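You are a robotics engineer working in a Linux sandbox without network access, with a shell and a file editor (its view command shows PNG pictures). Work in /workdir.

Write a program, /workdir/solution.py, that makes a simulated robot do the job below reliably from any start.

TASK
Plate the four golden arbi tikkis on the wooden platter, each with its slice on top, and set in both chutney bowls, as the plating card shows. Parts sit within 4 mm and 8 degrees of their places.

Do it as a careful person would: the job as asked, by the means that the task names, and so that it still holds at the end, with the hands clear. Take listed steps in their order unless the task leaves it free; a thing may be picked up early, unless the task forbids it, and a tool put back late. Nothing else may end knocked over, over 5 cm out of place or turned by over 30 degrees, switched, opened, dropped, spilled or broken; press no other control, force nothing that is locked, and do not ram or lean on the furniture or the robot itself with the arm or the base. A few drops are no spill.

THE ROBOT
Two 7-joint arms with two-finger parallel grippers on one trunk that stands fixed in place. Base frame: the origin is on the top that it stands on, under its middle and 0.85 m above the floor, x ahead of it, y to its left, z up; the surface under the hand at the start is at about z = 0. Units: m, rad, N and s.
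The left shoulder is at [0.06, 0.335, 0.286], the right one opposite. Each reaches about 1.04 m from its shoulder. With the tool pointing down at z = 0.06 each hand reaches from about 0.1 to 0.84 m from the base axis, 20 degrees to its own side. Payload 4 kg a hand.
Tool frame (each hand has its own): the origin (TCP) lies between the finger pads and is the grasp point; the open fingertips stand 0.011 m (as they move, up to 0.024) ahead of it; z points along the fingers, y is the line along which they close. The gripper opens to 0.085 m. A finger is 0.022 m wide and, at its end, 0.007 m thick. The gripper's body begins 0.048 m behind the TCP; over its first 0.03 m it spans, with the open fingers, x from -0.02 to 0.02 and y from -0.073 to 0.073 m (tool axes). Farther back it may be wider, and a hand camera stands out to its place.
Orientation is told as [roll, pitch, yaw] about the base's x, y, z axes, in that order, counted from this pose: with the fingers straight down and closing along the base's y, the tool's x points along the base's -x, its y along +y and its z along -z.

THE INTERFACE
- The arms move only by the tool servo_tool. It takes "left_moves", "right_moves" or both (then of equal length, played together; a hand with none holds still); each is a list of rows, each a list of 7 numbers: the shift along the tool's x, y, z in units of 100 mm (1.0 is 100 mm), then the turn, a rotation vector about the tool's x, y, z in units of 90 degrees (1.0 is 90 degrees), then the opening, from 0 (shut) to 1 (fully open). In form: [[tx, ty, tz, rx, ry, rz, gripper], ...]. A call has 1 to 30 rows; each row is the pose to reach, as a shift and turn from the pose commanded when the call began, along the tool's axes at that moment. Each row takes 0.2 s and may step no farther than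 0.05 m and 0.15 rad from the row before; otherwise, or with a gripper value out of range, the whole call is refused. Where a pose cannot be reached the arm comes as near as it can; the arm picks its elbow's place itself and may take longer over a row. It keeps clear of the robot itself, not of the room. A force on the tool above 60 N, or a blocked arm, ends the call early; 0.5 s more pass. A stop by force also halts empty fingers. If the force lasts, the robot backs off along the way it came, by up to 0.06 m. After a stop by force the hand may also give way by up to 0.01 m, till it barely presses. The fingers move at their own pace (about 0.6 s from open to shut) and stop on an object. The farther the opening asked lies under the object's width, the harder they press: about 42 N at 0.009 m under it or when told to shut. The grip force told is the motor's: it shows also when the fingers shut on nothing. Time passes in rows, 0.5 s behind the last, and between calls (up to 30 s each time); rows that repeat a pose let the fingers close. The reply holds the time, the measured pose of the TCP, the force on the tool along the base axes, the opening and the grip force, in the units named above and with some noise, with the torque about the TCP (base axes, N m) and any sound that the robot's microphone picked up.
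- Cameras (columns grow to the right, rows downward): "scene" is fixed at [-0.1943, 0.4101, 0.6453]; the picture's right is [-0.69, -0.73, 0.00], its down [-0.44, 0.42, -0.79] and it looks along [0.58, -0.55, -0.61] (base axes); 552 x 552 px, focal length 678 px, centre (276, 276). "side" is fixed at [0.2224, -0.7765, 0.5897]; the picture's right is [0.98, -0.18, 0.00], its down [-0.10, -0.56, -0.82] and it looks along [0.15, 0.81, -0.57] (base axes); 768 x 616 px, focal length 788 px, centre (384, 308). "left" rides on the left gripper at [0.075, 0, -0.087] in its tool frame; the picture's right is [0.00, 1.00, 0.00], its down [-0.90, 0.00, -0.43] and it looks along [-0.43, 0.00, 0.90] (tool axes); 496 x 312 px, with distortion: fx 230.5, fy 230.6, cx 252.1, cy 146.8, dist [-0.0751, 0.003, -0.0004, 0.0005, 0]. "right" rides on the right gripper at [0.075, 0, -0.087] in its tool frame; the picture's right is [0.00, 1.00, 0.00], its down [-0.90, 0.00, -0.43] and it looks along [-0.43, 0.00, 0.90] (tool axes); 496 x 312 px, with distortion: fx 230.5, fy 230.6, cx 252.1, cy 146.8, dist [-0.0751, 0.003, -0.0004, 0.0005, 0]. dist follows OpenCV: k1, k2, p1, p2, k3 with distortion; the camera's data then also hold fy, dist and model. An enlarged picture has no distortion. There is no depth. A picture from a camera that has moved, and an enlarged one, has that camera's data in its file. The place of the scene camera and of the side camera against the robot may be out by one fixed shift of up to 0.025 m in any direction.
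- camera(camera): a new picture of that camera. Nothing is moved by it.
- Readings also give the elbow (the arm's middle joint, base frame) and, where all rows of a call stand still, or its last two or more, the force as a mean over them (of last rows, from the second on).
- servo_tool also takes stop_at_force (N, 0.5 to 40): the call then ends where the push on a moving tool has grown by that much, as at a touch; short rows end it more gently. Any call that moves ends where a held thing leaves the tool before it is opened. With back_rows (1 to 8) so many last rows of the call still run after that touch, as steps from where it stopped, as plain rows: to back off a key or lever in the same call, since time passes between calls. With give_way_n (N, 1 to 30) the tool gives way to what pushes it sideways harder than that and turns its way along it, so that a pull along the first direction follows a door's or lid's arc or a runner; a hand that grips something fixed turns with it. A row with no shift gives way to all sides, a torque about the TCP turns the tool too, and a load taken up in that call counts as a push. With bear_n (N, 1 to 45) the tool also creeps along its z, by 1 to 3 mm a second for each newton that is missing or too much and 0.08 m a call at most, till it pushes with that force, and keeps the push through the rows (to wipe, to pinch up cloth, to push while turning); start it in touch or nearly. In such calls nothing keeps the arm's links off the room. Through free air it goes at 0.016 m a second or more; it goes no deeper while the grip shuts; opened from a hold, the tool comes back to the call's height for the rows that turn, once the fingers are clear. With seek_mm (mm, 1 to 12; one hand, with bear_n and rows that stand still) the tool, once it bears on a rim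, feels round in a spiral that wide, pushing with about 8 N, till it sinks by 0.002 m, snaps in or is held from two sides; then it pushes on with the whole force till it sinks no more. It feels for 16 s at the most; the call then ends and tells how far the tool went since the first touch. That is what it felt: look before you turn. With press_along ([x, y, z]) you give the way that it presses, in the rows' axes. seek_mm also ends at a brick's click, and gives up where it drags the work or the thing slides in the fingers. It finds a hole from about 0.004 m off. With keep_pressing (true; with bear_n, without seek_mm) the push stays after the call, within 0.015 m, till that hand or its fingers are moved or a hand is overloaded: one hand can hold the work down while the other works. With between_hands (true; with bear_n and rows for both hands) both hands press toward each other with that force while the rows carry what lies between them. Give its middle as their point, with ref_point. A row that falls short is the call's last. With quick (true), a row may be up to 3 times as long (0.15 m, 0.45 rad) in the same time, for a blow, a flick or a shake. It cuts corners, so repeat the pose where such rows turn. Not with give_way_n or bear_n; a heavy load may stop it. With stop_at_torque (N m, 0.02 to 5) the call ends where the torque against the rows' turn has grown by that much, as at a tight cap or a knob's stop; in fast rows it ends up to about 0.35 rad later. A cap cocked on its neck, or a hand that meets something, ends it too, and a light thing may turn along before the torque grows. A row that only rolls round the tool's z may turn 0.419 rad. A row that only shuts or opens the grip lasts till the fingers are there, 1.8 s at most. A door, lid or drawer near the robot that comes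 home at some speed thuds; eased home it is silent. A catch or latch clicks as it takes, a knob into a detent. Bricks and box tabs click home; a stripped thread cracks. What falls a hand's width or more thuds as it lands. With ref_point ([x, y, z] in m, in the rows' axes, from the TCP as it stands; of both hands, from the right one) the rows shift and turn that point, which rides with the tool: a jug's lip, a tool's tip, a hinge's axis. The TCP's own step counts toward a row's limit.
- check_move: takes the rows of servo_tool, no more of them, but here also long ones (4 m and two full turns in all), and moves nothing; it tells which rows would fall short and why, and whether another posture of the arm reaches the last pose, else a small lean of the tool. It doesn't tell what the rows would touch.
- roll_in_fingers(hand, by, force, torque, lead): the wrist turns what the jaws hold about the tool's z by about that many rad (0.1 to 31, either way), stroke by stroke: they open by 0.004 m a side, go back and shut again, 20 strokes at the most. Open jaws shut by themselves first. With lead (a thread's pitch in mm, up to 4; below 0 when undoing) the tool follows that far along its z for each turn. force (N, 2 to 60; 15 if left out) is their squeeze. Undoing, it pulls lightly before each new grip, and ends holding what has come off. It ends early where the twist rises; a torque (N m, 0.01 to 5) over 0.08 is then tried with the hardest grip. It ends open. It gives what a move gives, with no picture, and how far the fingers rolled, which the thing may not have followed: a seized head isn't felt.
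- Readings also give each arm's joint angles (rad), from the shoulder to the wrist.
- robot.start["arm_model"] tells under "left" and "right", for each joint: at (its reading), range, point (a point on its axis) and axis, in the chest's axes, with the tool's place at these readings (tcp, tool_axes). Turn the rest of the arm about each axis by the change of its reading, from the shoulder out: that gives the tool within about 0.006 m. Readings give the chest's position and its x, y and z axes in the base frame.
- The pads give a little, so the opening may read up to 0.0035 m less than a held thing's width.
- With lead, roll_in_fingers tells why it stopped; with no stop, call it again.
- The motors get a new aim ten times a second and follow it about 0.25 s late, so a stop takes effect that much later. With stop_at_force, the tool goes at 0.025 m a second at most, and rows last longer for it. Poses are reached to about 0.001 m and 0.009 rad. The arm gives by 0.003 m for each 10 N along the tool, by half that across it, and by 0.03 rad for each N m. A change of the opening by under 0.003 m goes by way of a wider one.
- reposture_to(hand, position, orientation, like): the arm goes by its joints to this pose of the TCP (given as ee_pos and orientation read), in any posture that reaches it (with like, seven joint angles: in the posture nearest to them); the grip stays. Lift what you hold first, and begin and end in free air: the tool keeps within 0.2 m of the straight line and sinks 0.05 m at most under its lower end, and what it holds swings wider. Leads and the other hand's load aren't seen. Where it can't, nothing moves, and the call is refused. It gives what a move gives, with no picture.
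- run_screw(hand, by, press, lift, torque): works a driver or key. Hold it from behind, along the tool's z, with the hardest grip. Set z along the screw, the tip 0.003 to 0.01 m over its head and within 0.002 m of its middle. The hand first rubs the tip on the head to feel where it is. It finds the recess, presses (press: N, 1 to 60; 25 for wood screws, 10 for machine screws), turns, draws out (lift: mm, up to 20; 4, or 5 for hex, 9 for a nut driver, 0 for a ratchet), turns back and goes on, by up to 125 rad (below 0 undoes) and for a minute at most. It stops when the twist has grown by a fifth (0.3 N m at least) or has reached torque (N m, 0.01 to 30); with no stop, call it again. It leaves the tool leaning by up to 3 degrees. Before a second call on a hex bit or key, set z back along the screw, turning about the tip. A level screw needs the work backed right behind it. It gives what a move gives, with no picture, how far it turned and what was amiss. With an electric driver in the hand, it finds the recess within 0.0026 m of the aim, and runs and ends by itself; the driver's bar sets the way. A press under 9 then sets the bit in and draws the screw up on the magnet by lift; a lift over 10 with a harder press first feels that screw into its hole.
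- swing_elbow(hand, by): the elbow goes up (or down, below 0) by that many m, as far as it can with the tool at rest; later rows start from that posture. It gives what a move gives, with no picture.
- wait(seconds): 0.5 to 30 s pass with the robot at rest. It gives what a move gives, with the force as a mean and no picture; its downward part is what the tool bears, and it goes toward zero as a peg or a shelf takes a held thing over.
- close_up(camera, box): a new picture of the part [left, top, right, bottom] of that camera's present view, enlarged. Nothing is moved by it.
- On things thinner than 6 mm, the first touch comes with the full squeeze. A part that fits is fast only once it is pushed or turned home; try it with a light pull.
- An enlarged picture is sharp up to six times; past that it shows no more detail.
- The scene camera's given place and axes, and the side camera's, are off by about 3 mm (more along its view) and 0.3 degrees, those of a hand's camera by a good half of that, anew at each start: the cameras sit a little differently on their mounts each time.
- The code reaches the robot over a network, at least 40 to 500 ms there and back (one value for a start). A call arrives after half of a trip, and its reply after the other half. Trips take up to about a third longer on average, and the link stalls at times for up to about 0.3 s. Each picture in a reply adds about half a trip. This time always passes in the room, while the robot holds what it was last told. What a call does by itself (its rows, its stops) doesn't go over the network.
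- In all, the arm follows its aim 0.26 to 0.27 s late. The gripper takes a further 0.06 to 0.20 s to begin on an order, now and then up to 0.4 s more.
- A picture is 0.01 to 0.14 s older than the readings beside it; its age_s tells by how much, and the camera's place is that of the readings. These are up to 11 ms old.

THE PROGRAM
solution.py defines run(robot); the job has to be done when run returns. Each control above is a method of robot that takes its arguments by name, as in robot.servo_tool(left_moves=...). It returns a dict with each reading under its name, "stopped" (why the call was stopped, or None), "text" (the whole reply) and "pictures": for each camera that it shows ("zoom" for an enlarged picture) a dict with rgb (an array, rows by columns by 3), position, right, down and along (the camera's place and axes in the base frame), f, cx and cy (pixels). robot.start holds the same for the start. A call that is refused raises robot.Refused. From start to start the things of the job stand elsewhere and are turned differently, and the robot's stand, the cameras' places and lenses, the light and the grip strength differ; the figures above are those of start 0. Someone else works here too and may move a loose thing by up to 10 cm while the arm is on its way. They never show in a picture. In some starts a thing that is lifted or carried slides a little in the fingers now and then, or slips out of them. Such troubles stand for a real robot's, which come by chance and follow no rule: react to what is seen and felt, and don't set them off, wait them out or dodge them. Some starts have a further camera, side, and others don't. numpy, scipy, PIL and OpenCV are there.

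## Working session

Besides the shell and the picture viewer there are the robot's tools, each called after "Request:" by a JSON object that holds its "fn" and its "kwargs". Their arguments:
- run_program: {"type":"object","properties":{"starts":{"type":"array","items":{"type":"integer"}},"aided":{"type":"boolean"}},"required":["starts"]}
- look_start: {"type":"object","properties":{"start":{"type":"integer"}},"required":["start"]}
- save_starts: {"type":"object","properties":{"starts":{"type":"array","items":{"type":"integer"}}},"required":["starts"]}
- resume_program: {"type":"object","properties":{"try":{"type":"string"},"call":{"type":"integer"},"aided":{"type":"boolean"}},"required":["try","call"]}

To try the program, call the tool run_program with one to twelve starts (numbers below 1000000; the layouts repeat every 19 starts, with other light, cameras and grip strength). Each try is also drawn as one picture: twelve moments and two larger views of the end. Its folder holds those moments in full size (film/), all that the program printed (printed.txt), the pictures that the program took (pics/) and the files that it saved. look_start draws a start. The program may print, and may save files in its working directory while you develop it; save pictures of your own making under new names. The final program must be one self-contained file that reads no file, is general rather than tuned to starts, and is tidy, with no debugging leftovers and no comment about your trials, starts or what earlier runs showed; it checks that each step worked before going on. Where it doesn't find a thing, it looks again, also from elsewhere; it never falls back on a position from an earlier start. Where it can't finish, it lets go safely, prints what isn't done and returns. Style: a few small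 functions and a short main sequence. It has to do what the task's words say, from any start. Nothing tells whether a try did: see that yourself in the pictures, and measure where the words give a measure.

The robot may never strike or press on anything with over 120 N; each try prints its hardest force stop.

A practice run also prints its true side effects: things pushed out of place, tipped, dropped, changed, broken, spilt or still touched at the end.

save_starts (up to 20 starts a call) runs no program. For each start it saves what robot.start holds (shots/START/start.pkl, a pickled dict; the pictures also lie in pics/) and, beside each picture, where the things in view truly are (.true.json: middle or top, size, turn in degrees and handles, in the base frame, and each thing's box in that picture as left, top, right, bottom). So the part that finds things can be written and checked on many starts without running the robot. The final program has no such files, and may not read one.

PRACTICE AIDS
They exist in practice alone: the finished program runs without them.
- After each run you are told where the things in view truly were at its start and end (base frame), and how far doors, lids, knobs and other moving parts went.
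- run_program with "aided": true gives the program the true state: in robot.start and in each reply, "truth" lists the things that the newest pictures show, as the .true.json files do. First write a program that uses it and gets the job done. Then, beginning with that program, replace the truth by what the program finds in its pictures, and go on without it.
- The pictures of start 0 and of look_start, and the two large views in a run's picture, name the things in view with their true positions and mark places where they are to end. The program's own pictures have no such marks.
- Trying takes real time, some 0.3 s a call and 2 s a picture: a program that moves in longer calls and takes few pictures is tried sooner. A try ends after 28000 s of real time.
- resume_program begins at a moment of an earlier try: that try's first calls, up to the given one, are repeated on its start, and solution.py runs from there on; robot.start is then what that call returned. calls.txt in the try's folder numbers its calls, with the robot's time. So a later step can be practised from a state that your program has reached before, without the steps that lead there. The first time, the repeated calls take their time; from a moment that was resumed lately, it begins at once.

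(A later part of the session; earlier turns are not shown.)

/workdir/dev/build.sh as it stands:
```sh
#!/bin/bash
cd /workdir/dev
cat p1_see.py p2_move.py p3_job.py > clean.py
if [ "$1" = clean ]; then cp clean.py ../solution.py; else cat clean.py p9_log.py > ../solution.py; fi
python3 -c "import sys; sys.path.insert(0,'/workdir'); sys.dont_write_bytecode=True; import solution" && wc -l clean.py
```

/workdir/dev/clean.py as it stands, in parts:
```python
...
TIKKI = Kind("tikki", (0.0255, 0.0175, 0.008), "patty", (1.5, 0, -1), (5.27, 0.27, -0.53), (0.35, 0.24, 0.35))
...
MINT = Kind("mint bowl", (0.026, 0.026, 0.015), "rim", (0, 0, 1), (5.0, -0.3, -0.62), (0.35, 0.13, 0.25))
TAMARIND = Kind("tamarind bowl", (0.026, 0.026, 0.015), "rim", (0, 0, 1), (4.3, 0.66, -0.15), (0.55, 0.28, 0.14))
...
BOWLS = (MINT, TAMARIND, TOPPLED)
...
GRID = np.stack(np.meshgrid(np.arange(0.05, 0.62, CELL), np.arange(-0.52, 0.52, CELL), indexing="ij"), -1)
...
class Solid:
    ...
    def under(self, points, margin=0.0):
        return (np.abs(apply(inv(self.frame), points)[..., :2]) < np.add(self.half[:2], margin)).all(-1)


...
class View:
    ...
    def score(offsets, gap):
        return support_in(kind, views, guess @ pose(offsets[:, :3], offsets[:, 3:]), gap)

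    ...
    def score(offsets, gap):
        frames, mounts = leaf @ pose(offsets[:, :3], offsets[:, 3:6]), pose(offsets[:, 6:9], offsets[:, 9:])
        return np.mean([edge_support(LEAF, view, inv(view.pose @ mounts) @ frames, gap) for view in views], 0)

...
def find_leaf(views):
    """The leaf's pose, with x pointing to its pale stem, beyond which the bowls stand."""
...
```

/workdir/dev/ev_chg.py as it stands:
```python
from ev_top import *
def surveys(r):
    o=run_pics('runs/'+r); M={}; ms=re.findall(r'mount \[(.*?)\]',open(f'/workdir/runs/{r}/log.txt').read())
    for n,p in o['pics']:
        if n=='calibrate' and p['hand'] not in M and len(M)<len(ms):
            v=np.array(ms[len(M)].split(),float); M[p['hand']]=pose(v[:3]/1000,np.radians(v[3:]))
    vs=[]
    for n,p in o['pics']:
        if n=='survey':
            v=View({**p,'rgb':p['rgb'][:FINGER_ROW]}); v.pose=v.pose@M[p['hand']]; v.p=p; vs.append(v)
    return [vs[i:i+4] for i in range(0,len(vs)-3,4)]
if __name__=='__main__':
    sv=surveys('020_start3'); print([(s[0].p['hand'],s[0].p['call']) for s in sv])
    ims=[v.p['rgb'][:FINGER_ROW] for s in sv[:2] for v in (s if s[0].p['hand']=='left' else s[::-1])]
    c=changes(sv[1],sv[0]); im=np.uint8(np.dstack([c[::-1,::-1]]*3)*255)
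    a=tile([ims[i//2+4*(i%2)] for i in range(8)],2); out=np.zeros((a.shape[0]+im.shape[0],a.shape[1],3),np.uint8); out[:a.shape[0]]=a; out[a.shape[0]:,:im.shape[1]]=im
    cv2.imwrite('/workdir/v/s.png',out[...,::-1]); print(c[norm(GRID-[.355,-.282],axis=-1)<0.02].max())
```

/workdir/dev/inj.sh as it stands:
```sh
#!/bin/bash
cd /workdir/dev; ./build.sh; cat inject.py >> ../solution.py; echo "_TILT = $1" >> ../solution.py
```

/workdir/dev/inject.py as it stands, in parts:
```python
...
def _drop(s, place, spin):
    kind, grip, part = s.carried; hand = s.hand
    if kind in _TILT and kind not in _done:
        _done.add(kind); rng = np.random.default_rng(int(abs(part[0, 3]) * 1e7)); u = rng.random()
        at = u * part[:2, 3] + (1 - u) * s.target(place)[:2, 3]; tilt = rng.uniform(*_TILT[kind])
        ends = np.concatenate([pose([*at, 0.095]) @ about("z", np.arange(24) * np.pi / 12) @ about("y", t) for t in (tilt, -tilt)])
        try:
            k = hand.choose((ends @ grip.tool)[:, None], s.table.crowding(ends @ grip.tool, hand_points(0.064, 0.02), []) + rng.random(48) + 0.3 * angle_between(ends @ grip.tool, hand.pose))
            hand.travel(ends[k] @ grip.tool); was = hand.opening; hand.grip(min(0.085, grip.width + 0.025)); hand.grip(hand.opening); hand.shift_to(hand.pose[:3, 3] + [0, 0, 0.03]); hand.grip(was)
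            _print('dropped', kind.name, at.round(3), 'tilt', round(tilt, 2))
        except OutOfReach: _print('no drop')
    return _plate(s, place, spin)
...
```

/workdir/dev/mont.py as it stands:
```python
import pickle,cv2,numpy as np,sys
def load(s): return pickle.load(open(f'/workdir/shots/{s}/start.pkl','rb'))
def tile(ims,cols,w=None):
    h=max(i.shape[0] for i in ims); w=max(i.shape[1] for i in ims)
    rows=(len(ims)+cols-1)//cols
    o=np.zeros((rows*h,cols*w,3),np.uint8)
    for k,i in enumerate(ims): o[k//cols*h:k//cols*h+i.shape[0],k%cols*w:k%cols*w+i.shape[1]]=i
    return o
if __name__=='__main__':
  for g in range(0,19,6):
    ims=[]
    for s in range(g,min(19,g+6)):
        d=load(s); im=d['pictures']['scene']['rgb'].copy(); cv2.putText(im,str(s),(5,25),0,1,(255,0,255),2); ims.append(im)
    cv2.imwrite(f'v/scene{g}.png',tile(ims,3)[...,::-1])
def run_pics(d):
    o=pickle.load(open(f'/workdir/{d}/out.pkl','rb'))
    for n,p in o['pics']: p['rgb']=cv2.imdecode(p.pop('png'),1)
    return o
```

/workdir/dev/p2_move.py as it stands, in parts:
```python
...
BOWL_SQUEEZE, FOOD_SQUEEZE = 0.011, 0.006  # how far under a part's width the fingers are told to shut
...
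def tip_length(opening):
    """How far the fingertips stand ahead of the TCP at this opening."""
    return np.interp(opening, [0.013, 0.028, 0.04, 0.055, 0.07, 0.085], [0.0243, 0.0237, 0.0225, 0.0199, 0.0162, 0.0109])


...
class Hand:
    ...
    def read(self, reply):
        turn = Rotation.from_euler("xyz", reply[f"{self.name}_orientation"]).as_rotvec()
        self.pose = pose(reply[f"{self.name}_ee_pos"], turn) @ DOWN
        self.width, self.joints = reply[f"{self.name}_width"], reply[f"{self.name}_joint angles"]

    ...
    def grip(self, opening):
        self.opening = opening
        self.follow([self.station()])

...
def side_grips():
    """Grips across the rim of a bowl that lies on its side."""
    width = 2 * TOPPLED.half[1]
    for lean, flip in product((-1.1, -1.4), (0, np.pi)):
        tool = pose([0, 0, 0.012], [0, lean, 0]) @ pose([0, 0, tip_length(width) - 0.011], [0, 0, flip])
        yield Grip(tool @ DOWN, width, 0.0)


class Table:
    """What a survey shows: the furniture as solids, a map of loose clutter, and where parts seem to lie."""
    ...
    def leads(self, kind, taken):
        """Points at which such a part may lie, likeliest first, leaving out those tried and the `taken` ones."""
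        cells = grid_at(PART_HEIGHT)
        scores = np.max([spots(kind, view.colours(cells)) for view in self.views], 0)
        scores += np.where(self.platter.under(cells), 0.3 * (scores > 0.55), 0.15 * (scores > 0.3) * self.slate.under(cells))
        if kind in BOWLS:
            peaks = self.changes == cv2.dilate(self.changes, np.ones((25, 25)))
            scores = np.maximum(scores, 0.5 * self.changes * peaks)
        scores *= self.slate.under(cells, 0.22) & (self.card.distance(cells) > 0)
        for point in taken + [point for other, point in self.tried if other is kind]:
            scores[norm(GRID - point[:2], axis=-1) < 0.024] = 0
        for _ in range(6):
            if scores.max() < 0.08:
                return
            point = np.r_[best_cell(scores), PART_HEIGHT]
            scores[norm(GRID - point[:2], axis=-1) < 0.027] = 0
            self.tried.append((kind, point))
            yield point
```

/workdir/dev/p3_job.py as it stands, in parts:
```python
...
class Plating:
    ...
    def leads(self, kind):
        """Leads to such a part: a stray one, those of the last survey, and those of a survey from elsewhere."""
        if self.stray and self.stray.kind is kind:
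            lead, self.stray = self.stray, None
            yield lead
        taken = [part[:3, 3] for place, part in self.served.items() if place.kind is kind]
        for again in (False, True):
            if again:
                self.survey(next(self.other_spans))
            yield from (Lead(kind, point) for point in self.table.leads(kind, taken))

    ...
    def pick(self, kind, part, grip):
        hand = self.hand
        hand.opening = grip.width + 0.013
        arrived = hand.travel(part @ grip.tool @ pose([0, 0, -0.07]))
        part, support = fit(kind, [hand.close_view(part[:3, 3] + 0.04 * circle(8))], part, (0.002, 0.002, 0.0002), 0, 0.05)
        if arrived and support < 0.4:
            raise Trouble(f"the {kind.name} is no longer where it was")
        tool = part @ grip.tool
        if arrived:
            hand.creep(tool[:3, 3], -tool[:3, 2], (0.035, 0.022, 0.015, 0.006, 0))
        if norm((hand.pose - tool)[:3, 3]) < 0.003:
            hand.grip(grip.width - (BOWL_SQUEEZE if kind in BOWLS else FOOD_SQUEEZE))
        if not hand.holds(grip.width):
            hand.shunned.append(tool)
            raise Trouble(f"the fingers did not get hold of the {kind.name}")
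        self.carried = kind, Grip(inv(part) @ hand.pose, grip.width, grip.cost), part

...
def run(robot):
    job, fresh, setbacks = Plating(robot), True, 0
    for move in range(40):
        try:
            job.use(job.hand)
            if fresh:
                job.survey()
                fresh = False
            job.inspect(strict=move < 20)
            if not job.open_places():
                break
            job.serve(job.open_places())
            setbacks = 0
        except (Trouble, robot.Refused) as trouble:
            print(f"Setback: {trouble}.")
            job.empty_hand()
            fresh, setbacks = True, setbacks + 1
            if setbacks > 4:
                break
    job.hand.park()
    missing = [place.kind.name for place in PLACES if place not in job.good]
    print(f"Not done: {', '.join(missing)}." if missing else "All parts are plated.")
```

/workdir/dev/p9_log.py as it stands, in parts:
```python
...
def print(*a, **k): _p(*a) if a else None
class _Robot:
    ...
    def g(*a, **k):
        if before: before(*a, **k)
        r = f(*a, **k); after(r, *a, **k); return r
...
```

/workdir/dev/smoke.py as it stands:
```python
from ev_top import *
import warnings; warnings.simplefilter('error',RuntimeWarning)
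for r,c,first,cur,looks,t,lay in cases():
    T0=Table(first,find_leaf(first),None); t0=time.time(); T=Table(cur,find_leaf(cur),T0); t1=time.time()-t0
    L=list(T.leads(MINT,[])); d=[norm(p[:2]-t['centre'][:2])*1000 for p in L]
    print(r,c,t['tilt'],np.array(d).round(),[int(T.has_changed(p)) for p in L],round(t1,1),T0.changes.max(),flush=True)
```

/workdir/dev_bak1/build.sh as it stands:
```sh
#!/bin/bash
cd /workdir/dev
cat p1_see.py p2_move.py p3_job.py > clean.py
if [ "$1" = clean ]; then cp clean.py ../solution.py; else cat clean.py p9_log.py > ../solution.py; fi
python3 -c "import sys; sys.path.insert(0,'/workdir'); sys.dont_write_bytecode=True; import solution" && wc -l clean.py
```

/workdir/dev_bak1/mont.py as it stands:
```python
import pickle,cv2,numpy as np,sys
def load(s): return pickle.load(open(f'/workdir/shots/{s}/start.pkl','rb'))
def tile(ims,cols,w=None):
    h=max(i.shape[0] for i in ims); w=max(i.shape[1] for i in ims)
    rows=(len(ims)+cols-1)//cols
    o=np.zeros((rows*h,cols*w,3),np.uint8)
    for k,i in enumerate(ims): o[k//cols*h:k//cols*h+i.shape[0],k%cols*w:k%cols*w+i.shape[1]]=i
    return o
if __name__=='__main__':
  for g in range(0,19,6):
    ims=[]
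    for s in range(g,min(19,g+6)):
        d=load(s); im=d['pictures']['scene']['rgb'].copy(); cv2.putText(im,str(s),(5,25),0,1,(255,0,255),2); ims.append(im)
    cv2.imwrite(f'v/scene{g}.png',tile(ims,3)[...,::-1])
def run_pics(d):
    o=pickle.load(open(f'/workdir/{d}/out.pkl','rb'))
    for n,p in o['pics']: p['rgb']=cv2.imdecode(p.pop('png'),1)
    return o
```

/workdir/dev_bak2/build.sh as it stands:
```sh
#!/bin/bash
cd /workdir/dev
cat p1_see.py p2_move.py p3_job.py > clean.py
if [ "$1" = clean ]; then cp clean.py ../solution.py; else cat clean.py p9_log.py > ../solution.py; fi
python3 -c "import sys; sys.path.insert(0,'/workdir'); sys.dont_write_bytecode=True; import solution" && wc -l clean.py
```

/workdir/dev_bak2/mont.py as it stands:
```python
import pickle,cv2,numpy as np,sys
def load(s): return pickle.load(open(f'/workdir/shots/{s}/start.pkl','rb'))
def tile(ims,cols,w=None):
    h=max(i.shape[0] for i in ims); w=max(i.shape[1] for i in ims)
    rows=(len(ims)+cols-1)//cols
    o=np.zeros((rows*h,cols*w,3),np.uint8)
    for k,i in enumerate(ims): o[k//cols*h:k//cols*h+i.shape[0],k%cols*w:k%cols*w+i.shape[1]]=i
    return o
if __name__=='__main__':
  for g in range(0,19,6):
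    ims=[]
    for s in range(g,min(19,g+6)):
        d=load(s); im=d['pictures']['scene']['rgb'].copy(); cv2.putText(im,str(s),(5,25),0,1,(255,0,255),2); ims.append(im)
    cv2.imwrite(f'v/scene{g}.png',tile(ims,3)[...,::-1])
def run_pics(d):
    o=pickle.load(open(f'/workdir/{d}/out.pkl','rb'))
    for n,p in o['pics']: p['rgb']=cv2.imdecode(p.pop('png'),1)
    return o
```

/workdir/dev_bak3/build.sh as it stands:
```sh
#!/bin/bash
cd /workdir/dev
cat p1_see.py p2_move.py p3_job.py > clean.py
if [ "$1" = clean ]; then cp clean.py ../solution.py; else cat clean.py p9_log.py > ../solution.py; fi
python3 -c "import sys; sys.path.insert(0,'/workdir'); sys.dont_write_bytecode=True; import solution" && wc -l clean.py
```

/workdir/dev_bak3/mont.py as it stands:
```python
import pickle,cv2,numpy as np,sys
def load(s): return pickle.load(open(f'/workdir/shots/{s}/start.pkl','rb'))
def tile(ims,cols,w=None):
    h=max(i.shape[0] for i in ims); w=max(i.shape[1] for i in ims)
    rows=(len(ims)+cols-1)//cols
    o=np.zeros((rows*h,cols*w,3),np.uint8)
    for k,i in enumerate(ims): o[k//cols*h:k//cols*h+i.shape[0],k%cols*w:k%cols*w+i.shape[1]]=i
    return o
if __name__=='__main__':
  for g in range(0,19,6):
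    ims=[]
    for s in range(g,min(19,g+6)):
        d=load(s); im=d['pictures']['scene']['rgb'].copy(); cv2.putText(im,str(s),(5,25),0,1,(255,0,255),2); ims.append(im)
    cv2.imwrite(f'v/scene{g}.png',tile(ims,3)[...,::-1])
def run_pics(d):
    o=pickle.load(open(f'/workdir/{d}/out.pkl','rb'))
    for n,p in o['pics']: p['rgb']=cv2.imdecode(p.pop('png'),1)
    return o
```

View /workdir/v/s.png

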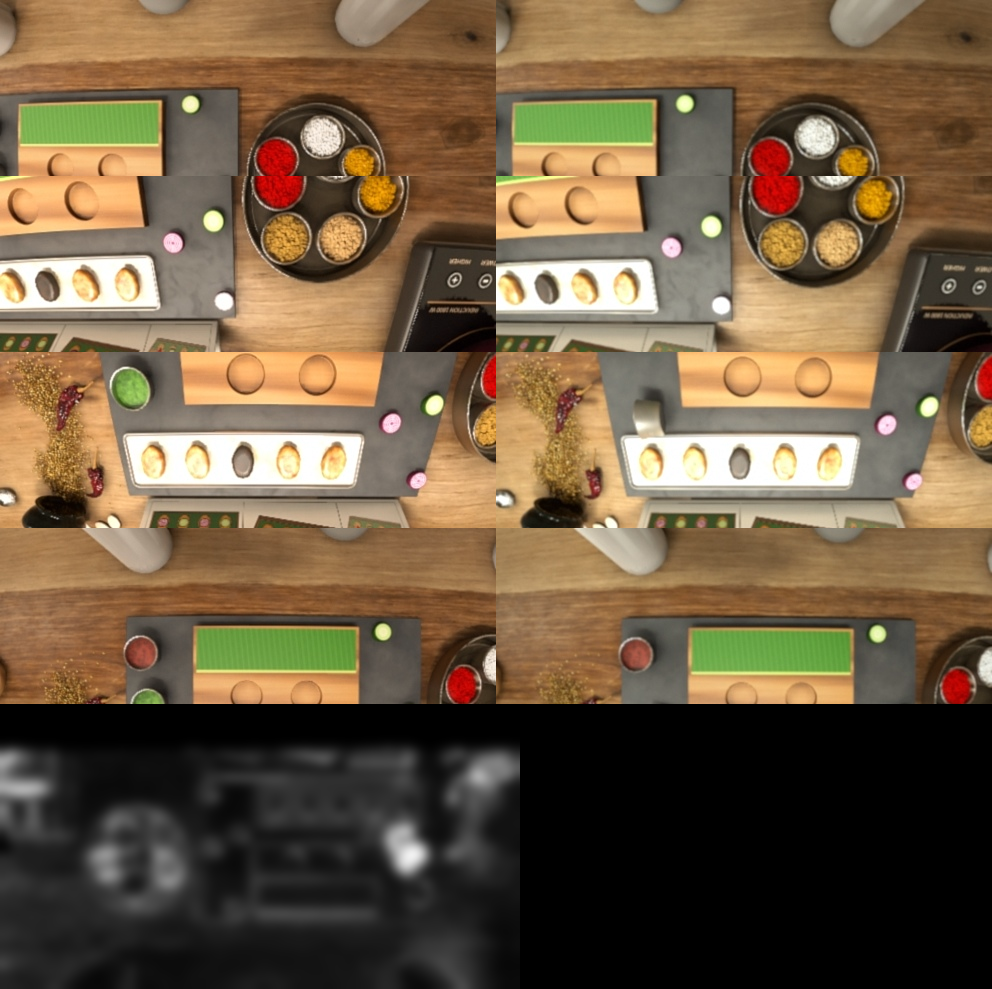

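```bash
cd /workdir/dev && python3 - <<'EOF'
def sub(f, a, b):
    s=open(f).read(); assert s.count(a)==1,(f,a,s.count(a)); open(f,'w').write(s.replace(a,b))
f='p2_move.py'
sub(f,'''            peaks = self.changes == cv2.dilate(self.changes, np.ones((25, 25)))
            scores = np.maximum(scores, 0.5 * self.changes * peaks)
''','''            scores = np.maximum(scores, self.changes * np.where(self.slate.under(cells, 0.04), 0.5, 0.35))
''')
sub(f,'''            scores[norm(GRID - point[:2], axis=-1) < 0.024] = 0
''','''            scores[norm(GRID - point[:2], axis=-1) < kind.half[1] + 0.01] = 0
''')
sub(f,'''            scores[norm(GRID - point[:2], axis=-1) < 0.027] = 0
''','''            scores[norm(GRID - point[:2], axis=-1) < kind.half[1] + 0.012] = 0
''')
sub(f,'tip_length(width) - 0.011], [0, 0, flip])','tip_length(width) - 0.007], [0, 0, flip])')
f='p3_job.py'
sub(f,'if place.kind is kind]\n        for again','if place.kind.half == kind.half]\n        for again')
sub(f,'''        if norm((hand.pose - tool)[:3, 3]) < 0.003:
            hand.grip(grip.width - (BOWL_SQUEEZE if kind in BOWLS else FOOD_SQUEEZE))
''','''        squeeze, slack = (BOWL_SQUEEZE, 0.005) if kind in BOWLS else (FOOD_SQUEEZE, 0.003)
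        if norm((hand.pose - tool)[:3, 3]) < slack:
            hand.grip(grip.width - squeeze)
''')
EOF
./build.sh; cat > smoke2.py <<'EOF'
from ev_chg import *
for r,k,c,i,taken in (('020_start3',MINT,(.355,-.282),1,[]),('020_start6',MINT,(.292,-.169),1,[]),('020_start8',TAMARIND,(.255,-.222),2,[np.array([.305,-.02])])):
    sv=surveys(r); T0=Table(sv[0],find_leaf(sv[0]),None); T=Table(sv[i],find_leaf(sv[i]),T0)
    print(r,np.array([norm(p[:2]-c)*1000 for p in T.leads(k,taken)]).round())
EOF
export MALLOC_TRIM_THRESHOLD_=1000000000 MALLOC_MMAP_THRESHOLD_=1000000000; python3 smoke2.py & python3 smoke.py 2>&1 | cut -c1-60; wait
```

```text
894 clean.py
020_start3 [ 45.  17.  22.  67. 454. 198.]
020_start6 [126.  15.  23.  65. 260.  88.]
020_start8 [ 71.  62.  16. 213. 232.  69.]
019_start3 59 80 [378.  21. 349. 295.  90.  23.] [1, 1, 1, 0
019_start3 87 80 [ 12. 252.  42.  34. 226.  66.] [1, 1, 1, 1
019_start3 117 80 [190.  12.  36. 173. 135. 113.] [1, 1, 1, 
019_start3 143 80 [199.   8. 162. 109.  46. 220.] [1, 1, 1, 
019_start3 169 0 [ 18. 150.  25.  56.  24. 200.] [1, 1, 1, 1
019_start3 196 38 [  7. 170.  53.  87.  37.  31.] [1, 1, 1, 
019_start12 59 81 [389.   7. 351. 334.  32. 148.] [1, 1, 1, 
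019_start12 86 81 [ 10. 253.  43. 219.  58. 155.] [1, 1, 1, 
019_start12 113 80 [191.  11. 153. 136. 114.  36.] [1, 1, 1,
019_start12 142 80 [200.   8.  39. 185. 229. 108.] [1, 1, 1,
019_start12 170 80 [144.  12. 116. 253. 199. 155.] [1, 1, 1,
019_start12 198 37 [  9. 167. 131.  29. 167. 156.] [1, 1, 1,
019_start12 230 0 [  1. 100. 197.  38. 163.  75.] [1, 1, 1, 
019_start13 60 81 [462.   1. 424. 321. 335. 450.] [1, 1, 1, 
019_start13 90 81 [317.  12. 279.  41. 153.  29.] [1, 1, 1, 
019_start13 118 81 [273.  13. 235. 135. 257.  28.] [1, 1, 1,
019_start13 146 80 [204.   9. 177.  79. 412. 487.] [1, 1, 1,
019_start13 173 31 [  5. 264. 234.  35. 184.  33.] [1, 1, 1,
019_start13 200 20 [ 15. 268. 232.  23.  35.  34.] [1, 1, 1,
019_start13 230 0 [  1.  39.  58.  37. 681. 717.] [1, 1, 1, 
019_start13 257 0 [  1.  37.  61. 166. 272. 675.] [1, 1, 1, 
019_start13 284 0 [ 16. 208.  64.  23. 170.  47.] [1, 1, 0, 
019_start13 310 0 [  1.  37. 102.  67.  87. 135.] [1, 1, 1, 
```

```bash
cd /workdir/dev && ./build.sh clean && cp -r /workdir/dev /workdir/dev_bak4 && grep -c "truth\|pickle\|open(" ../solution.py; awk 'length>132' ../solution.py | wc -l
```

```text
894 clean.py
0
0
```

Request:
{"fn": "run_program", "kwargs": {"starts": [68,69,70,73,63,76], "aided": false}}

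```text
start 68: the program ran to its end; ended at 726 s after 481 calls; force stops 0; side effects: none; picture: runs/021_start68/film.png
truly, at the start (base frame, m): wooden platter middle [0.27, 0.035, 0.019], turned -90.0 degrees; golden tikki middle [0.354, 0.227, 0.018], turned -20.0 degrees; golden tikki middle [0.42, 0.051, 0.022], turned 7.0 degrees; golden tikki middle [0.42, -0.081, 0.022], turned 3.0 degrees; golden tikki middle [0.235, -0.137, 0.018], turned -131.0 degrees; cucumber slice middle [0.468, 0.303, 0.006], turned 152.0 degrees; onion slice middle [0.231, 0.237, 0.016], turned -105.0 degrees; cucumber slice middle [0.209, 0.193, 0.016], turned -89.0 degrees; onion slice middle [0.43, 0.229, 0.016], turned -162.0 degrees; mint chutney bowl middle [0.328, -0.138, 0.025], turned -57.0 degrees; tamarind chutney bowl middle [0.255, -0.234, 0.015], turned 114.0 degrees; coriander powder cup middle [0.357, 0.346, 0.018], turned -90.0 degrees; dry mango powder cup middle [0.356, 0.419, 0.018], turned -90.0 degrees; red chilli powder cup middle [0.29, 0.333, 0.018], turned -90.0 degrees; round steel masala box middle [0.311, 0.393, 0.017], turned -90.0 degrees; burnt tikki middle [0.42, -0.015, 0.022], turned -2.0 degrees
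truly, at the end (base frame, m): wooden platter middle [0.27, 0.035, 0.019], turned -90.0 degrees; golden tikki middle [0.237, -0.055, 0.036], turned 2.0 degrees; golden tikki middle [0.238, 0.064, 0.036], turned 0.0 degrees; golden tikki middle [0.236, 0.124, 0.036], turned -1.0 degrees; golden tikki middle [0.237, 0.006, 0.036], turned -180.0 degrees; cucumber slice middle [0.236, 0.122, 0.05], turned 107.0 degrees; onion slice middle [0.237, 0.062, 0.05], turned -120.0 degrees; cucumber slice middle [0.236, 0.006, 0.05], turned -103.0 degrees; onion slice middle [0.237, -0.055, 0.05], turned 153.0 degrees; mint chutney bowl middle [0.304, 0.08, 0.035], turned -42.0 degrees; tamarind chutney bowl middle [0.306, -0.01, 0.035], turned 142.0 degrees; boiled oval cream arbi middle [0.354, -0.624, 0.04]; wooden tikki presser middle [0.28, -0.485, 0.058], turned -90.0 degrees; dry mango powder cup middle [0.356, 0.419, 0.018], turned -90.0 degrees; boiled round knobbed arbi middle [0.325, -0.666, 0.054]; turmeric cup middle [0.298, 0.461, 0.018], turned -90.0 degrees
Setback: the tamarind bowl is no longer where it was.
All parts are plated.

start 69: the program ran to its end; ended at 648 s after 394 calls; force stops 0; side effects: none; picture: runs/021_start69/film.png
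truly, at the start (base frame, m): wooden platter middle [0.27, -0.065, 0.019], turned -90.0 degrees; golden tikki middle [0.42, 0.017, 0.022], turned -6.0 degrees; golden tikki middle [0.42, -0.049, 0.022], turned 7.0 degrees; golden tikki middle [0.425, -0.23, 0.022], turned -80.0 degrees; golden tikki middle [0.23, -0.326, 0.008], turned 24.0 degrees; cucumber slice middle [0.212, 0.156, 0.016], turned -141.0 degrees; onion slice middle [0.216, 0.097, 0.016], turned -65.0 degrees; cucumber slice middle [0.301, 0.123, 0.016], turned 172.0 degrees; onion slice middle [0.404, 0.094, 0.016], turned 46.0 degrees; mint chutney bowl middle [0.32, -0.255, 0.025], turned -90.0 degrees; tamarind chutney bowl middle [0.23, -0.255, 0.025], turned -90.0 degrees; plating card middle [0.583, -0.065, 0.133], turned -90.0 degrees; small black clay pot middle [0.51, -0.423, 0.042], turned -122.0 degrees; curled dried red chilli middle [0.443, -0.364, 0.007], turned -90.0 degrees; narrow raw taro slice middle [0.547, -0.37, 0.004], turned -90.0 degrees; smallest raw taro slice middle [0.536, -0.349, 0.004], turned -90.0 degrees
truly, at the end (base frame, m): wooden platter middle [0.27, -0.065, 0.019], turned -90.0 degrees; golden tikki middle [0.236, -0.036, 0.036], turned 0.0 degrees; golden tikki middle [0.237, -0.096, 0.036], turned 1.0 degrees; golden tikki middle [0.238, 0.023, 0.036], turned 0.0 degrees; golden tikki middle [0.238, -0.155, 0.036], turned 0.0 degrees; cucumber slice middle [0.238, -0.095, 0.05], turned -156.0 degrees; onion slice middle [0.236, -0.036, 0.05], turned -80.0 degrees; cucumber slice middle [0.237, 0.022, 0.05], turned 172.0 degrees; onion slice middle [0.238, -0.155, 0.05], turned 16.0 degrees; mint chutney bowl middle [0.305, -0.019, 0.035], turned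 -75.0 degrees; tamarind chutney bowl middle [0.305, -0.111, 0.035], turned -75.0 degrees; hob's lower key middle [0.4, 0.525, 0.058], slid to -0.0 (shut 0.0, open 0.002); hob's higher key middle [0.4, 0.475, 0.058], slid to -0.0 (shut 0.0, open 0.002); small black clay pot middle [0.51, -0.423, 0.042], turned -122.0 degrees; induction hob middle [0.535, 0.575, 0.029], turned -90.0 degrees; wooden tikki presser middle [0.28, -0.585, 0.058], turned -90.0 degrees
truly, parts that move: hob's lower key slides from 0 (shut) to 2 (open) mm: -0 at the start, -0 to -0 on the way, -0 at the end; hob's higher key slides from 0 (shut) to 2 (open) mm: -0 at the start, -0 to -0 on the way, -0 at the end
All parts are plated.

start 70: the program ran to its end; ended at 695 s after 433 calls; force stops 0; side effects: none; picture: runs/021_start70/film.png
truly, at the start (base frame, m): wooden platter middle [0.22, 0.035, 0.019], turned -90.0 degrees; golden tikki middle [0.37, 0.117, 0.022], turned -6.0 degrees; golden tikki middle [0.37, 0.051, 0.022], turned 7.0 degrees; golden tikki middle [0.367, -0.07, 0.022], turned -11.0 degrees; golden tikki middle [0.385, -0.142, 0.022], turned -41.0 degrees; cucumber slice middle [0.155, 0.232, 0.016], turned 158.0 degrees; onion slice middle [0.208, 0.194, 0.016], turned 158.0 degrees; cucumber slice middle [0.232, 0.259, 0.016], turned 104.0 degrees; onion slice middle [0.401, 0.26, 0.016], turned -126.0 degrees; mint chutney bowl middle [0.206, -0.239, 0.015], turned 157.0 degrees; tamarind chutney bowl middle [0.272, -0.157, 0.025], turned -158.0 degrees; plating card middle [0.533, 0.035, 0.133], turned -90.0 degrees; burnt tikki middle [0.37, -0.015, 0.022], turned -2.0 degrees; draining tray middle [0.37, -0.015, 0.014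], turned -90.0 degrees; curled dried red chilli middle [0.393, -0.264, 0.007], turned -90.0 degrees; smallest raw taro slice middle [0.486, -0.249, 0.004], turned -90.0 degrees
truly, at the end (base frame, m): wooden platter middle [0.22, 0.035, 0.019], turned -90.0 degrees; golden tikki middle [0.187, 0.065, 0.036], turned 1.0 degrees; golden tikki middle [0.188, 0.006, 0.036], turned 0.0 degrees; golden tikki middle [0.186, -0.055, 0.036], turned 2.0 degrees; golden tikki middle [0.188, 0.124, 0.036], turned 0.0 degrees; cucumber slice middle [0.189, 0.006, 0.05], turned 142.0 degrees; onion slice middle [0.187, 0.064, 0.05], turned 158.0 degrees; cucumber slice middle [0.188, 0.123, 0.05], turned 104.0 degrees; onion slice middle [0.186, -0.053, 0.05], turned 173.0 degrees; mint chutney bowl middle [0.255, 0.081, 0.035], turned -177.0 degrees; tamarind chutney bowl middle [0.255, -0.01, 0.035], turned -167.0 degrees; hob's higher key middle [0.35, 0.575, 0.058], slid to -0.0 (shut 0.0, open 0.002); hob's lower key middle [0.35, 0.625, 0.058], slid to -0.0 (shut 0.0, open 0.002); enamelled steel kadai middle [0.524, 0.675, 0.104], turned -90.0 degrees; steel spice spoon middle [0.43, -0.48, 0.006], turned -90.0 degrees; boiled oval cream arbi middle [0.304, -0.624, 0.04]
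truly, parts that move: hob's higher key slides from 0 (shut) to 2 (open) mm: -0 at the start, -0 to -0 on the way, -0 at the end; hob's lower key slides from 0 (shut) to 2 (open) mm: -0 at the start, -0 to -0 on the way, -0 at the end
Setback: the tamarind bowl left the fingers.
Setback: the tamarind bowl left the fingers.
All parts are plated.

start 73: the program ran to its end; ended at 615 s after 365 calls; force stops 0; side effects: none; picture: runs/021_start73/film.png
truly, at the start (base frame, m): wooden platter middle [0.27, -0.015, 0.019], turned -90.0 degrees; golden tikki middle [0.42, 0.067, 0.022], turned -6.0 degrees; golden tikki middle [0.42, 0.001, 0.022], turned 7.0 degrees; golden tikki middle [0.42, -0.131, 0.022], turned 3.0 degrees; golden tikki middle [0.42, -0.197, 0.022], turned -8.0 degrees; cucumber slice middle [0.191, 0.153, 0.016], turned 160.0 degrees; onion slice middle [0.383, 0.171, 0.016], turned -65.0 degrees; cucumber slice middle [0.276, 0.179, 0.016], turned -72.0 degrees; onion slice middle [0.448, 0.233, 0.012], turned 65.0 degrees; mint chutney bowl middle [0.32, -0.205, 0.025], turned -90.0 degrees; tamarind chutney bowl middle [0.231, -0.234, 0.025], turned -44.0 degrees; plating card middle [0.583, -0.015, 0.133], turned -90.0 degrees; small black clay pot middle [0.51, -0.373, 0.042], turned -122.0 degrees; curled dried red chilli middle [0.443, -0.314, 0.007], turned -90.0 degrees; coriander powder cup middle [0.357, 0.296, 0.018], turned -90.0 degrees; smallest raw taro slice middle [0.536, -0.299, 0.004], turned -90.0 degrees
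truly, at the end (base frame, m): wooden platter middle [0.27, -0.015, 0.019], turned -90.0 degrees; golden tikki middle [0.237, -0.105, 0.036], turned 2.0 degrees; golden tikki middle [0.238, 0.074, 0.036], turned -1.0 degrees; golden tikki middle [0.237, -0.045, 0.036], turned -1.0 degrees; golden tikki middle [0.237, 0.014, 0.036], turned -1.0 degrees; cucumber slice middle [0.238, -0.043, 0.05], turned 146.0 degrees; onion slice middle [0.237, 0.015, 0.05], turned -65.0 degrees; cucumber slice middle [0.237, 0.073, 0.05], turned -71.0 degrees; onion slice middle [0.239, -0.105, 0.05], turned -15.0 degrees; mint chutney bowl middle [0.306, 0.031, 0.035], turned -75.0 degrees; tamarind chutney bowl middle [0.305, -0.06, 0.035], turned -29.0 degrees; hob's higher key middle [0.4, 0.525, 0.058], slid to -0.0 (shut 0.0, open 0.002); hob's lower key middle [0.4, 0.575, 0.058], slid to -0.0 (shut 0.0, open 0.002); wooden tikki presser middle [0.28, -0.535, 0.058], turned -90.0 degrees; enamelled steel kadai middle [0.574, 0.625, 0.104], turned -90.0 degrees; steel spice spoon middle [0.487, -0.529, 0.006], turned -91.0 degrees
truly, parts that move: hob's higher key slides from 0 (shut) to 2 (open) mm: -0 at the start, -0 to -0 on the way, -0 at the end; hob's lower key slides from 0 (shut) to 2 (open) mm: -0 at the start, -0 to -0 on the way, -0 at the end
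All parts are plated.

start 63: the program ran to its end; ended at 646 s after 394 calls; force stops 0; side effects: none; picture: runs/021_start63/film.png
truly, at the start (base frame, m): wooden platter middle [0.27, -0.015, 0.019], turned -90.0 degrees; golden tikki middle [0.42, 0.067, 0.022], turned -6.0 degrees; golden tikki middle [0.32, -0.201, 0.018], turned 69.0 degrees; golden tikki middle [0.42, -0.131, 0.022], turned 3.0 degrees; golden tikki middle [0.42, -0.197, 0.022], turned -8.0 degrees; cucumber slice middle [0.217, 0.152, 0.016], turned 91.0 degrees; onion slice middle [0.35, 0.17, 0.016], turned -90.0 degrees; cucumber slice middle [0.256, 0.207, 0.016], turned 2.0 degrees; onion slice middle [0.43, 0.16, 0.016], turned 102.0 degrees; mint chutney bowl middle [0.231, -0.282, 0.015], turned -67.0 degrees; tamarind chutney bowl middle [0.23, -0.205, 0.025], turned -90.0 degrees; small black clay pot middle [0.51, -0.373, 0.042], turned -122.0 degrees; curled dried red chilli middle [0.443, -0.314, 0.007], turned -90.0 degrees; plating card middle [0.583, -0.015, 0.133], turned -90.0 degrees; smallest raw taro slice middle [0.536, -0.299, 0.004], turned -90.0 degrees; narrow raw taro slice middle [0.547, -0.32, 0.004], turned -90.0 degrees
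truly, at the end (base frame, m): wooden platter middle [0.27, -0.015, 0.019], turned -90.0 degrees; golden tikki middle [0.237, 0.074, 0.036], turned 0.0 degrees; golden tikki middle [0.237, -0.104, 0.036], turned 0.0 degrees; golden tikki middle [0.236, -0.044, 0.036], turned 0.0 degrees; golden tikki middle [0.237, 0.014, 0.036], turned -1.0 degrees; cucumber slice middle [0.235, -0.043, 0.05], turned 78.0 degrees; onion slice middle [0.237, 0.015, 0.05], turned -91.0 degrees; cucumber slice middle [0.236, 0.074, 0.05], turned 2.0 degrees; onion slice middle [0.239, -0.103, 0.05], turned 102.0 degrees; mint chutney bowl middle [0.306, 0.03, 0.035], turned -52.0 degrees; tamarind chutney bowl middle [0.305, -0.061, 0.035], turned -75.0 degrees; wooden tikki presser middle [0.28, -0.535, 0.058], turned -90.0 degrees; small black clay pot middle [0.51, -0.373, 0.042], turned -122.0 degrees; steel spice spoon middle [0.497, -0.553, 0.006], turned -89.0 degrees; turmeric cup middle [0.298, 0.411, 0.018], turned -90.0 degrees; dry mango powder cup middle [0.356, 0.369, 0.018], turned -90.0 degrees
All parts are plated.

start 76: the program ran to its end; ended at 849 s after 506 calls; force stops 0; side effects: none; picture: runs/021_start76/film.png
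truly, at the start (base frame, m): wooden platter middle [0.27, -0.065, 0.019], turned -90.0 degrees; golden tikki middle [0.42, 0.017, 0.022], turned -6.0 degrees; golden tikki middle [0.42, -0.049, 0.022], turned 7.0 degrees; golden tikki middle [0.434, -0.241, 0.022], turned 2.0 degrees; golden tikki middle [0.427, -0.318, 0.014], turned 44.0 degrees; cucumber slice middle [0.206, 0.116, 0.016], turned -117.0 degrees; onion slice middle [0.466, 0.181, 0.013], turned 167.0 degrees; cucumber slice middle [0.286, 0.139, 0.016], turned -170.0 degrees; onion slice middle [0.346, 0.101, 0.016], turned -112.0 degrees; mint chutney bowl middle [0.26, -0.332, 0.015], turned 179.0 degrees; tamarind chutney bowl middle [0.193, -0.241, 0.025], turned 157.0 degrees; coriander powder cup middle [0.357, 0.246, 0.018], turned -90.0 degrees; red chilli powder cup middle [0.29, 0.233, 0.018], turned -90.0 degrees; plating card middle [0.583, -0.065, 0.133], turned -90.0 degrees; dry mango powder cup middle [0.356, 0.32, 0.018], turned -90.0 degrees; round steel masala box middle [0.311, 0.293, 0.017], turned -90.0 degrees
truly, at the end (base frame, m): wooden platter middle [0.27, -0.065, 0.019], turned -90.0 degrees; golden tikki middle [0.237, -0.095, 0.036], turned 0.0 degrees; golden tikki middle [0.238, -0.154, 0.036], turned 0.0 degrees; golden tikki middle [0.237, -0.035, 0.036], turned 0.0 degrees; golden tikki middle [0.238, 0.023, 0.036], turned 1.0 degrees; cucumber slice middle [0.238, -0.094, 0.05], turned -132.0 degrees; onion slice middle [0.237, -0.154, 0.05], turned 81.0 degrees; cucumber slice middle [0.238, 0.023, 0.05], turned -169.0 degrees; onion slice middle [0.237, -0.035, 0.05], turned -113.0 degrees; mint chutney bowl middle [0.306, -0.021, 0.035], turned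 -166.0 degrees; tamarind chutney bowl middle [0.306, -0.111, 0.035], turned 173.0 degrees; hob's lower key middle [0.4, 0.525, 0.058], slid to -0.0 (shut 0.0, open 0.002); hob's higher key middle [0.4, 0.475, 0.058], slid to -0.0 (shut 0.0, open 0.002); enamelled steel kadai middle [0.574, 0.575, 0.104], turned -90.0 degrees; small black clay pot middle [0.51, -0.423, 0.042], turned -122.0 degrees; wooden tikki presser middle [0.28, -0.585, 0.058], turned -90.0 degrees
truly, parts that move: hob's higher key slides from 0 (shut) to 2 (open) mm: -0 at the start, -0 to -0 on the way, -0 at the end; hob's lower key slides from 0 (shut) to 2 (open) mm: -0 at the start, -0 to -0 on the way, -0 at the end
Setback: the fingers did not get hold of the tikki.
Setback: the tikki left the fingers.
All parts are plated.
```

```bash
cd /workdir; ls runs/021_start76; cat > dev/score.py <<'EOF'
"""usage: score.py < lines 'start X Y | 4 tikkis x,y,yaw | cuc,oni,cuc,oni x,y | mint | tamarind' in mm"""
import sys,numpy as np
for line in sys.stdin:
    if not line.strip(): continue
    head,tik,cuc,oni,bowls=[[np.array(t.split(','),float) for t in part.split()] for part in line.split('|')]
    s,X,Y=[h[0] for h in head]; row=[np.array([X-33.3,Y+d]) for d in (88.5,29.5,-29.5,-88.5)]
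    e=lambda places,got:max(min(np.linalg.norm(g[:2]-p) for g in got) for p in places)
    print(int(s),'tikki %.1f mm %.0f deg, cucumber %.1f, onion %.1f, bowls %.1f'%(e(row,tik),max(abs((t[2]+90)%180-90) for t in tik),e(row[0::2],cuc),e(row[1::2],oni),max(e([np.array([X+35,Y+45])],bowls[:1]),e([np.array([X+35,Y-45])],bowls[1:]))))
EOF
python3 dev/score.py <<'EOF'
68 270 35 | 237,-55,2 238,64,0 236,124,-1 237,6,-180 | 236,122 236,6 | 237,62 237,-55 | 304,80 306,-10
69 270 -65 | 236,-36,0 237,-96,1 238,23,0 238,-155,0 | 238,-95 237,22 | 236,-36 238,-155 | 305,-19 305,-111
70 220 35 | 187,65,1 188,6,0 186,-55,2 188,124,0 | 189,6 188,123 | 187,64 186,-53 | 255,81 255,-10
73 270 -15 | 237,-105,2 238,74,-1 237,-45,-1 237,14,-1 | 238,-43 237,73 | 237,15 239,-105 | 306,31 305,-60
63 270 -15 | 237,74,0 237,-104,0 236,-44,0 237,14,-1 | 235,-43 236,74 | 237,15 239,-103 | 306,30 305,-61
76 270 -65 | 237,-95,0 238,-154,0 237,-35,0 238,23,1 | 238,-94 238,23 | 237,-154 237,-35 | 306,-21 306,-111
EOF
```

```text
calls.txt
film
film.png
pics
printed.txt
solution.py
68 tikki 1.5 mm 2 deg, cucumber 1.7, onion 2.5, bowls 1.0
69 tikki 2.0 mm 1 deg, cucumber 1.5, onion 2.0, bowls 1.0
70 tikki 1.7 mm 2 deg, cucumber 2.4, onion 0.9, bowls 1.0
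73 tikki 1.5 mm 2 deg, cucumber 2.0, onion 2.7, bowls 1.4
63 tikki 0.9 mm 1 deg, cucumber 2.3, onion 2.4, bowls 1.0
76 tikki 1.4 mm 1 deg, cucumber 1.4, onion 0.6, bowls 1.4
```

View /workdir/runs/021_start76/film.png

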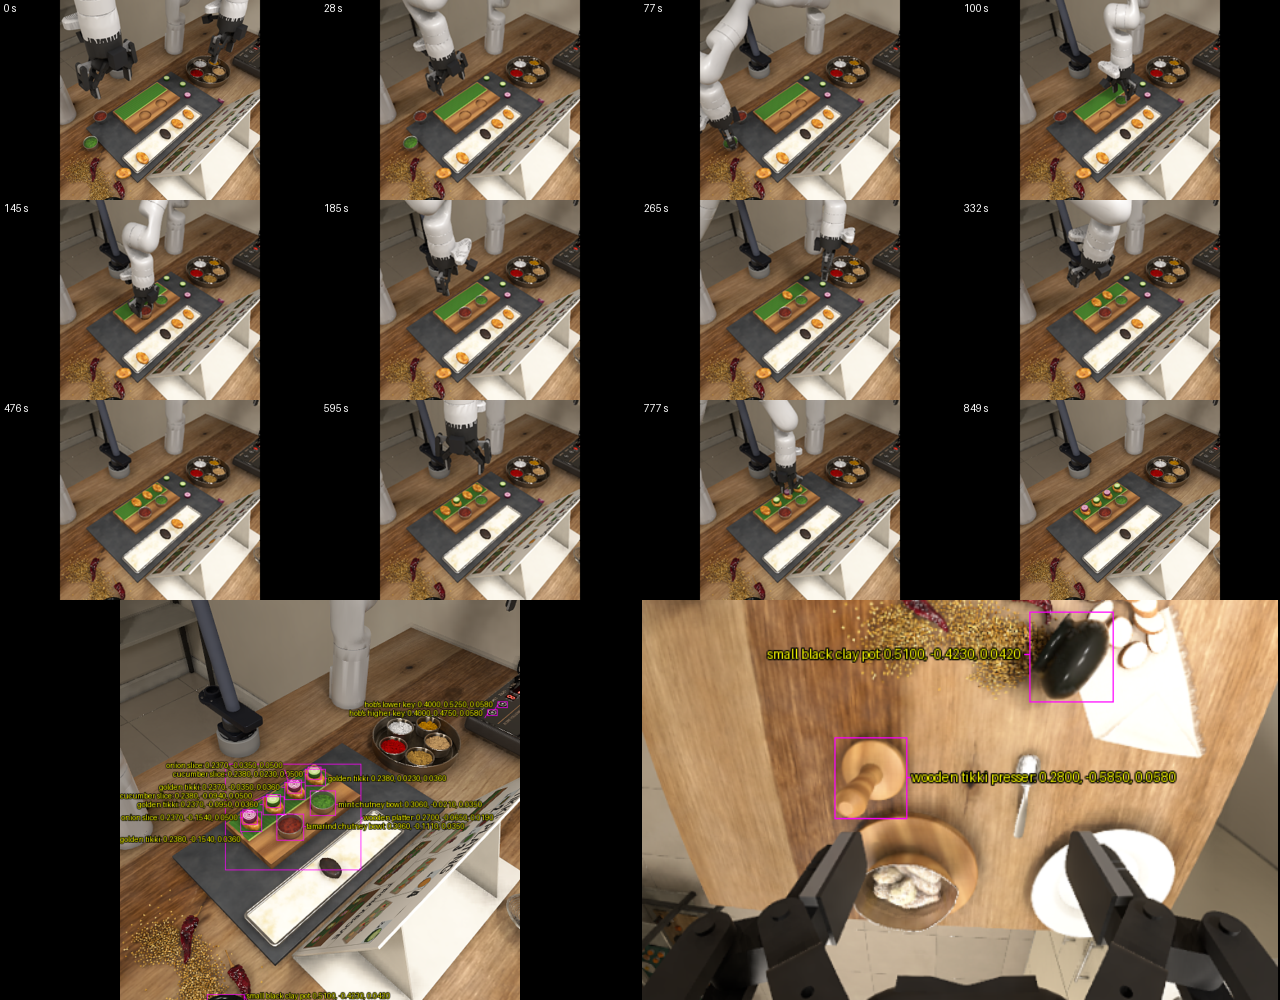

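```bash
cd /workdir/runs/021_start76; head -3 calls.txt | cut -c1-250; ls pics | wc -l; ls pics | head -5; ls pics | grep png | tr '\n' ' ' | cut -c1-2500
```

```text
1 4.2 s servo_tool
2 5.9 s servo_tool
3 6.0 s camera
246
000_left.json
000_left.png
000_right.json
000_right.png
000_scene.json
000_left.png 000_right.png 000_scene.png 000_side.png 004_left.png 006_left.png 008_left.png 011_left.png 015_zoom.png 017_zoom.png 025_zoom.png 027_zoom.png 032_zoom.png 034_zoom.png 038_zoom.png 040_zoom.png 044_zoom.png 054_left.png 056_zoom.png 070_zoom.png 073_zoom.png 079_zoom.png 081_zoom.png 085_zoom.png 095_left.png 097_zoom.png 110_zoom.png 112_zoom.png 120_zoom.png 122_zoom.png 130_zoom.png 132_zoom.png 137_zoom.png 139_zoom.png 142_zoom.png 144_zoom.png 149_zoom.png 158_right.png 160_zoom.png 175_zoom.png 177_zoom.png 180_zoom.png 182_zoom.png 186_zoom.png 195_right.png 197_zoom.png 209_zoom.png 211_zoom.png 214_zoom.png 216_zoom.png 220_zoom.png 230_right.png 232_right.png 234_right.png 236_right.png 240_zoom.png 242_zoom.png 247_zoom.png 249_zoom.png 255_zoom.png 263_right.png 267_right.png 270_right.png 272_right.png 274_right.png 277_zoom.png 279_zoom.png 285_zoom.png 287_zoom.png 290_zoom.png 299_right.png 301_zoom.png 312_zoom.png 314_zoom.png 319_zoom.png 321_zoom.png 324_zoom.png 333_left.png 335_zoom.png 346_zoom.png 348_zoom.png 355_zoom.png 357_zoom.png 360_zoom.png 369_right.png 371_zoom.png 382_zoom.png 384_zoom.png 390_zoom.png 392_zoom.png 395_zoom.png 403_right.png 405_zoom.png 417_zoom.png 419_zoom.png 424_zoom.png 426_zoom.png 429_zoom.png 438_right.png 440_zoom.png 451_zoom.png 453_zoom.png 459_zoom.png 461_zoom.png 464_zoom.png 472_right.png 474_zoom.png 485_zoom.png 488_zoom.png 493_zoom.png 495_zoom.png 498_zoom.png 506_right.png 508_zoom.png 520_zoom.png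 522_zoom.png 526_zoom.png 528_zoom.png 531_zoom.png 540_left.png 542_zoom.png 553_zoom.png 555_zoom.png 
```

```bash
cd /workdir/dev; python3 - <<'EOF'
from mont import *
n='214_zoom 216_zoom 220_zoom 247_zoom 249_zoom 255_zoom 263_right 270_right 285_zoom'.split()
ims=[]
for k in n:
    im=cv2.imread(f'/workdir/runs/021_start76/pics/{k}.png'); s=min(400/im.shape[1],300/im.shape[0]); im=cv2.resize(im,None,fx=s,fy=s); cv2.putText(im,k,(5,20),0,0.6,(255,0,255),2); ims.append(im)
cv2.imwrite('/workdir/v/s.png',tile(ims,3))
EOF
```

```text
(no output)
```

View /workdir/v/s.png

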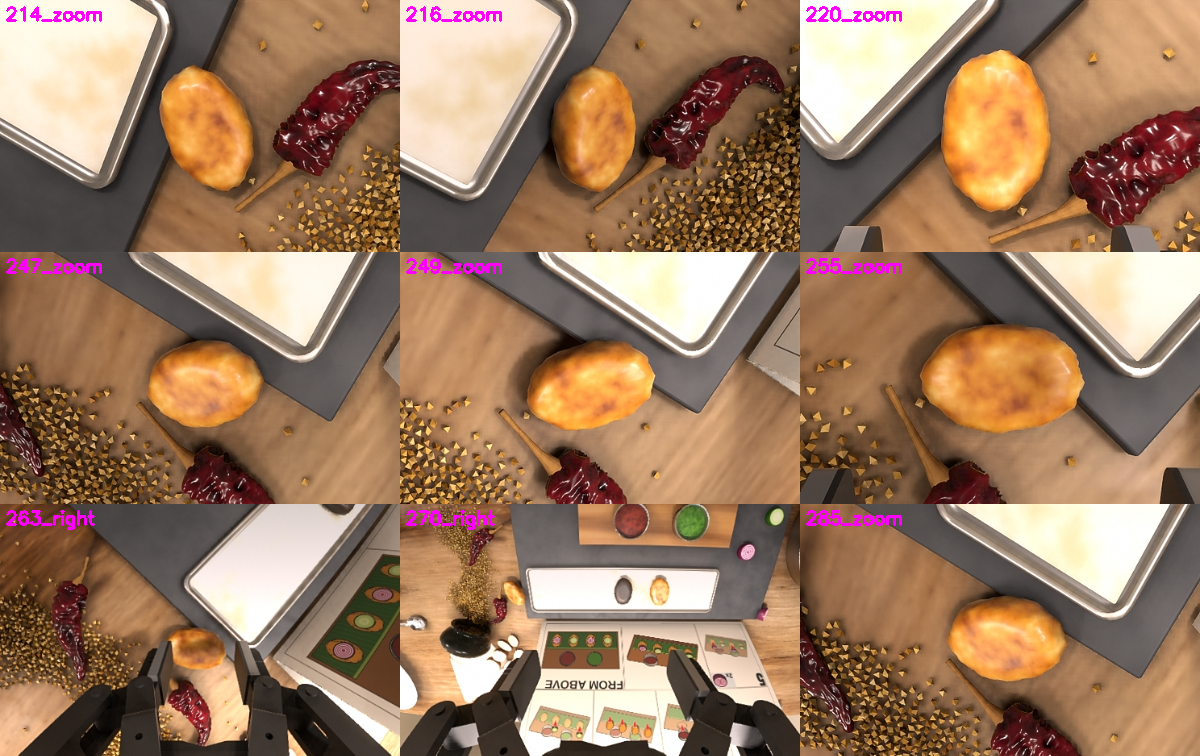

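```bash
cd /workdir/dev && sed -i 's/if setbacks > 4:/if setbacks > 6:/' p3_job.py && python3 - <<'EOF'
s=open('inject.py').read()
s=s.replace("if kind in _TILT and kind not in _done:\n        _done.add(kind);","key = (kind, sum(p.kind is kind for p in s.served) // (2 if kind is TIKKI else 1))\n    if kind in _TILT and key not in _done:\n        _done.add(key);")
open('inject.py','w').write(s)
EOF
./inj.sh "{MINT: (1.0, 1.25), TIKKI: (0, 0.5), CUCUMBER: (0, 0.5), ONION: (0, 0.5)}"
```

```text
894 clean.py
```

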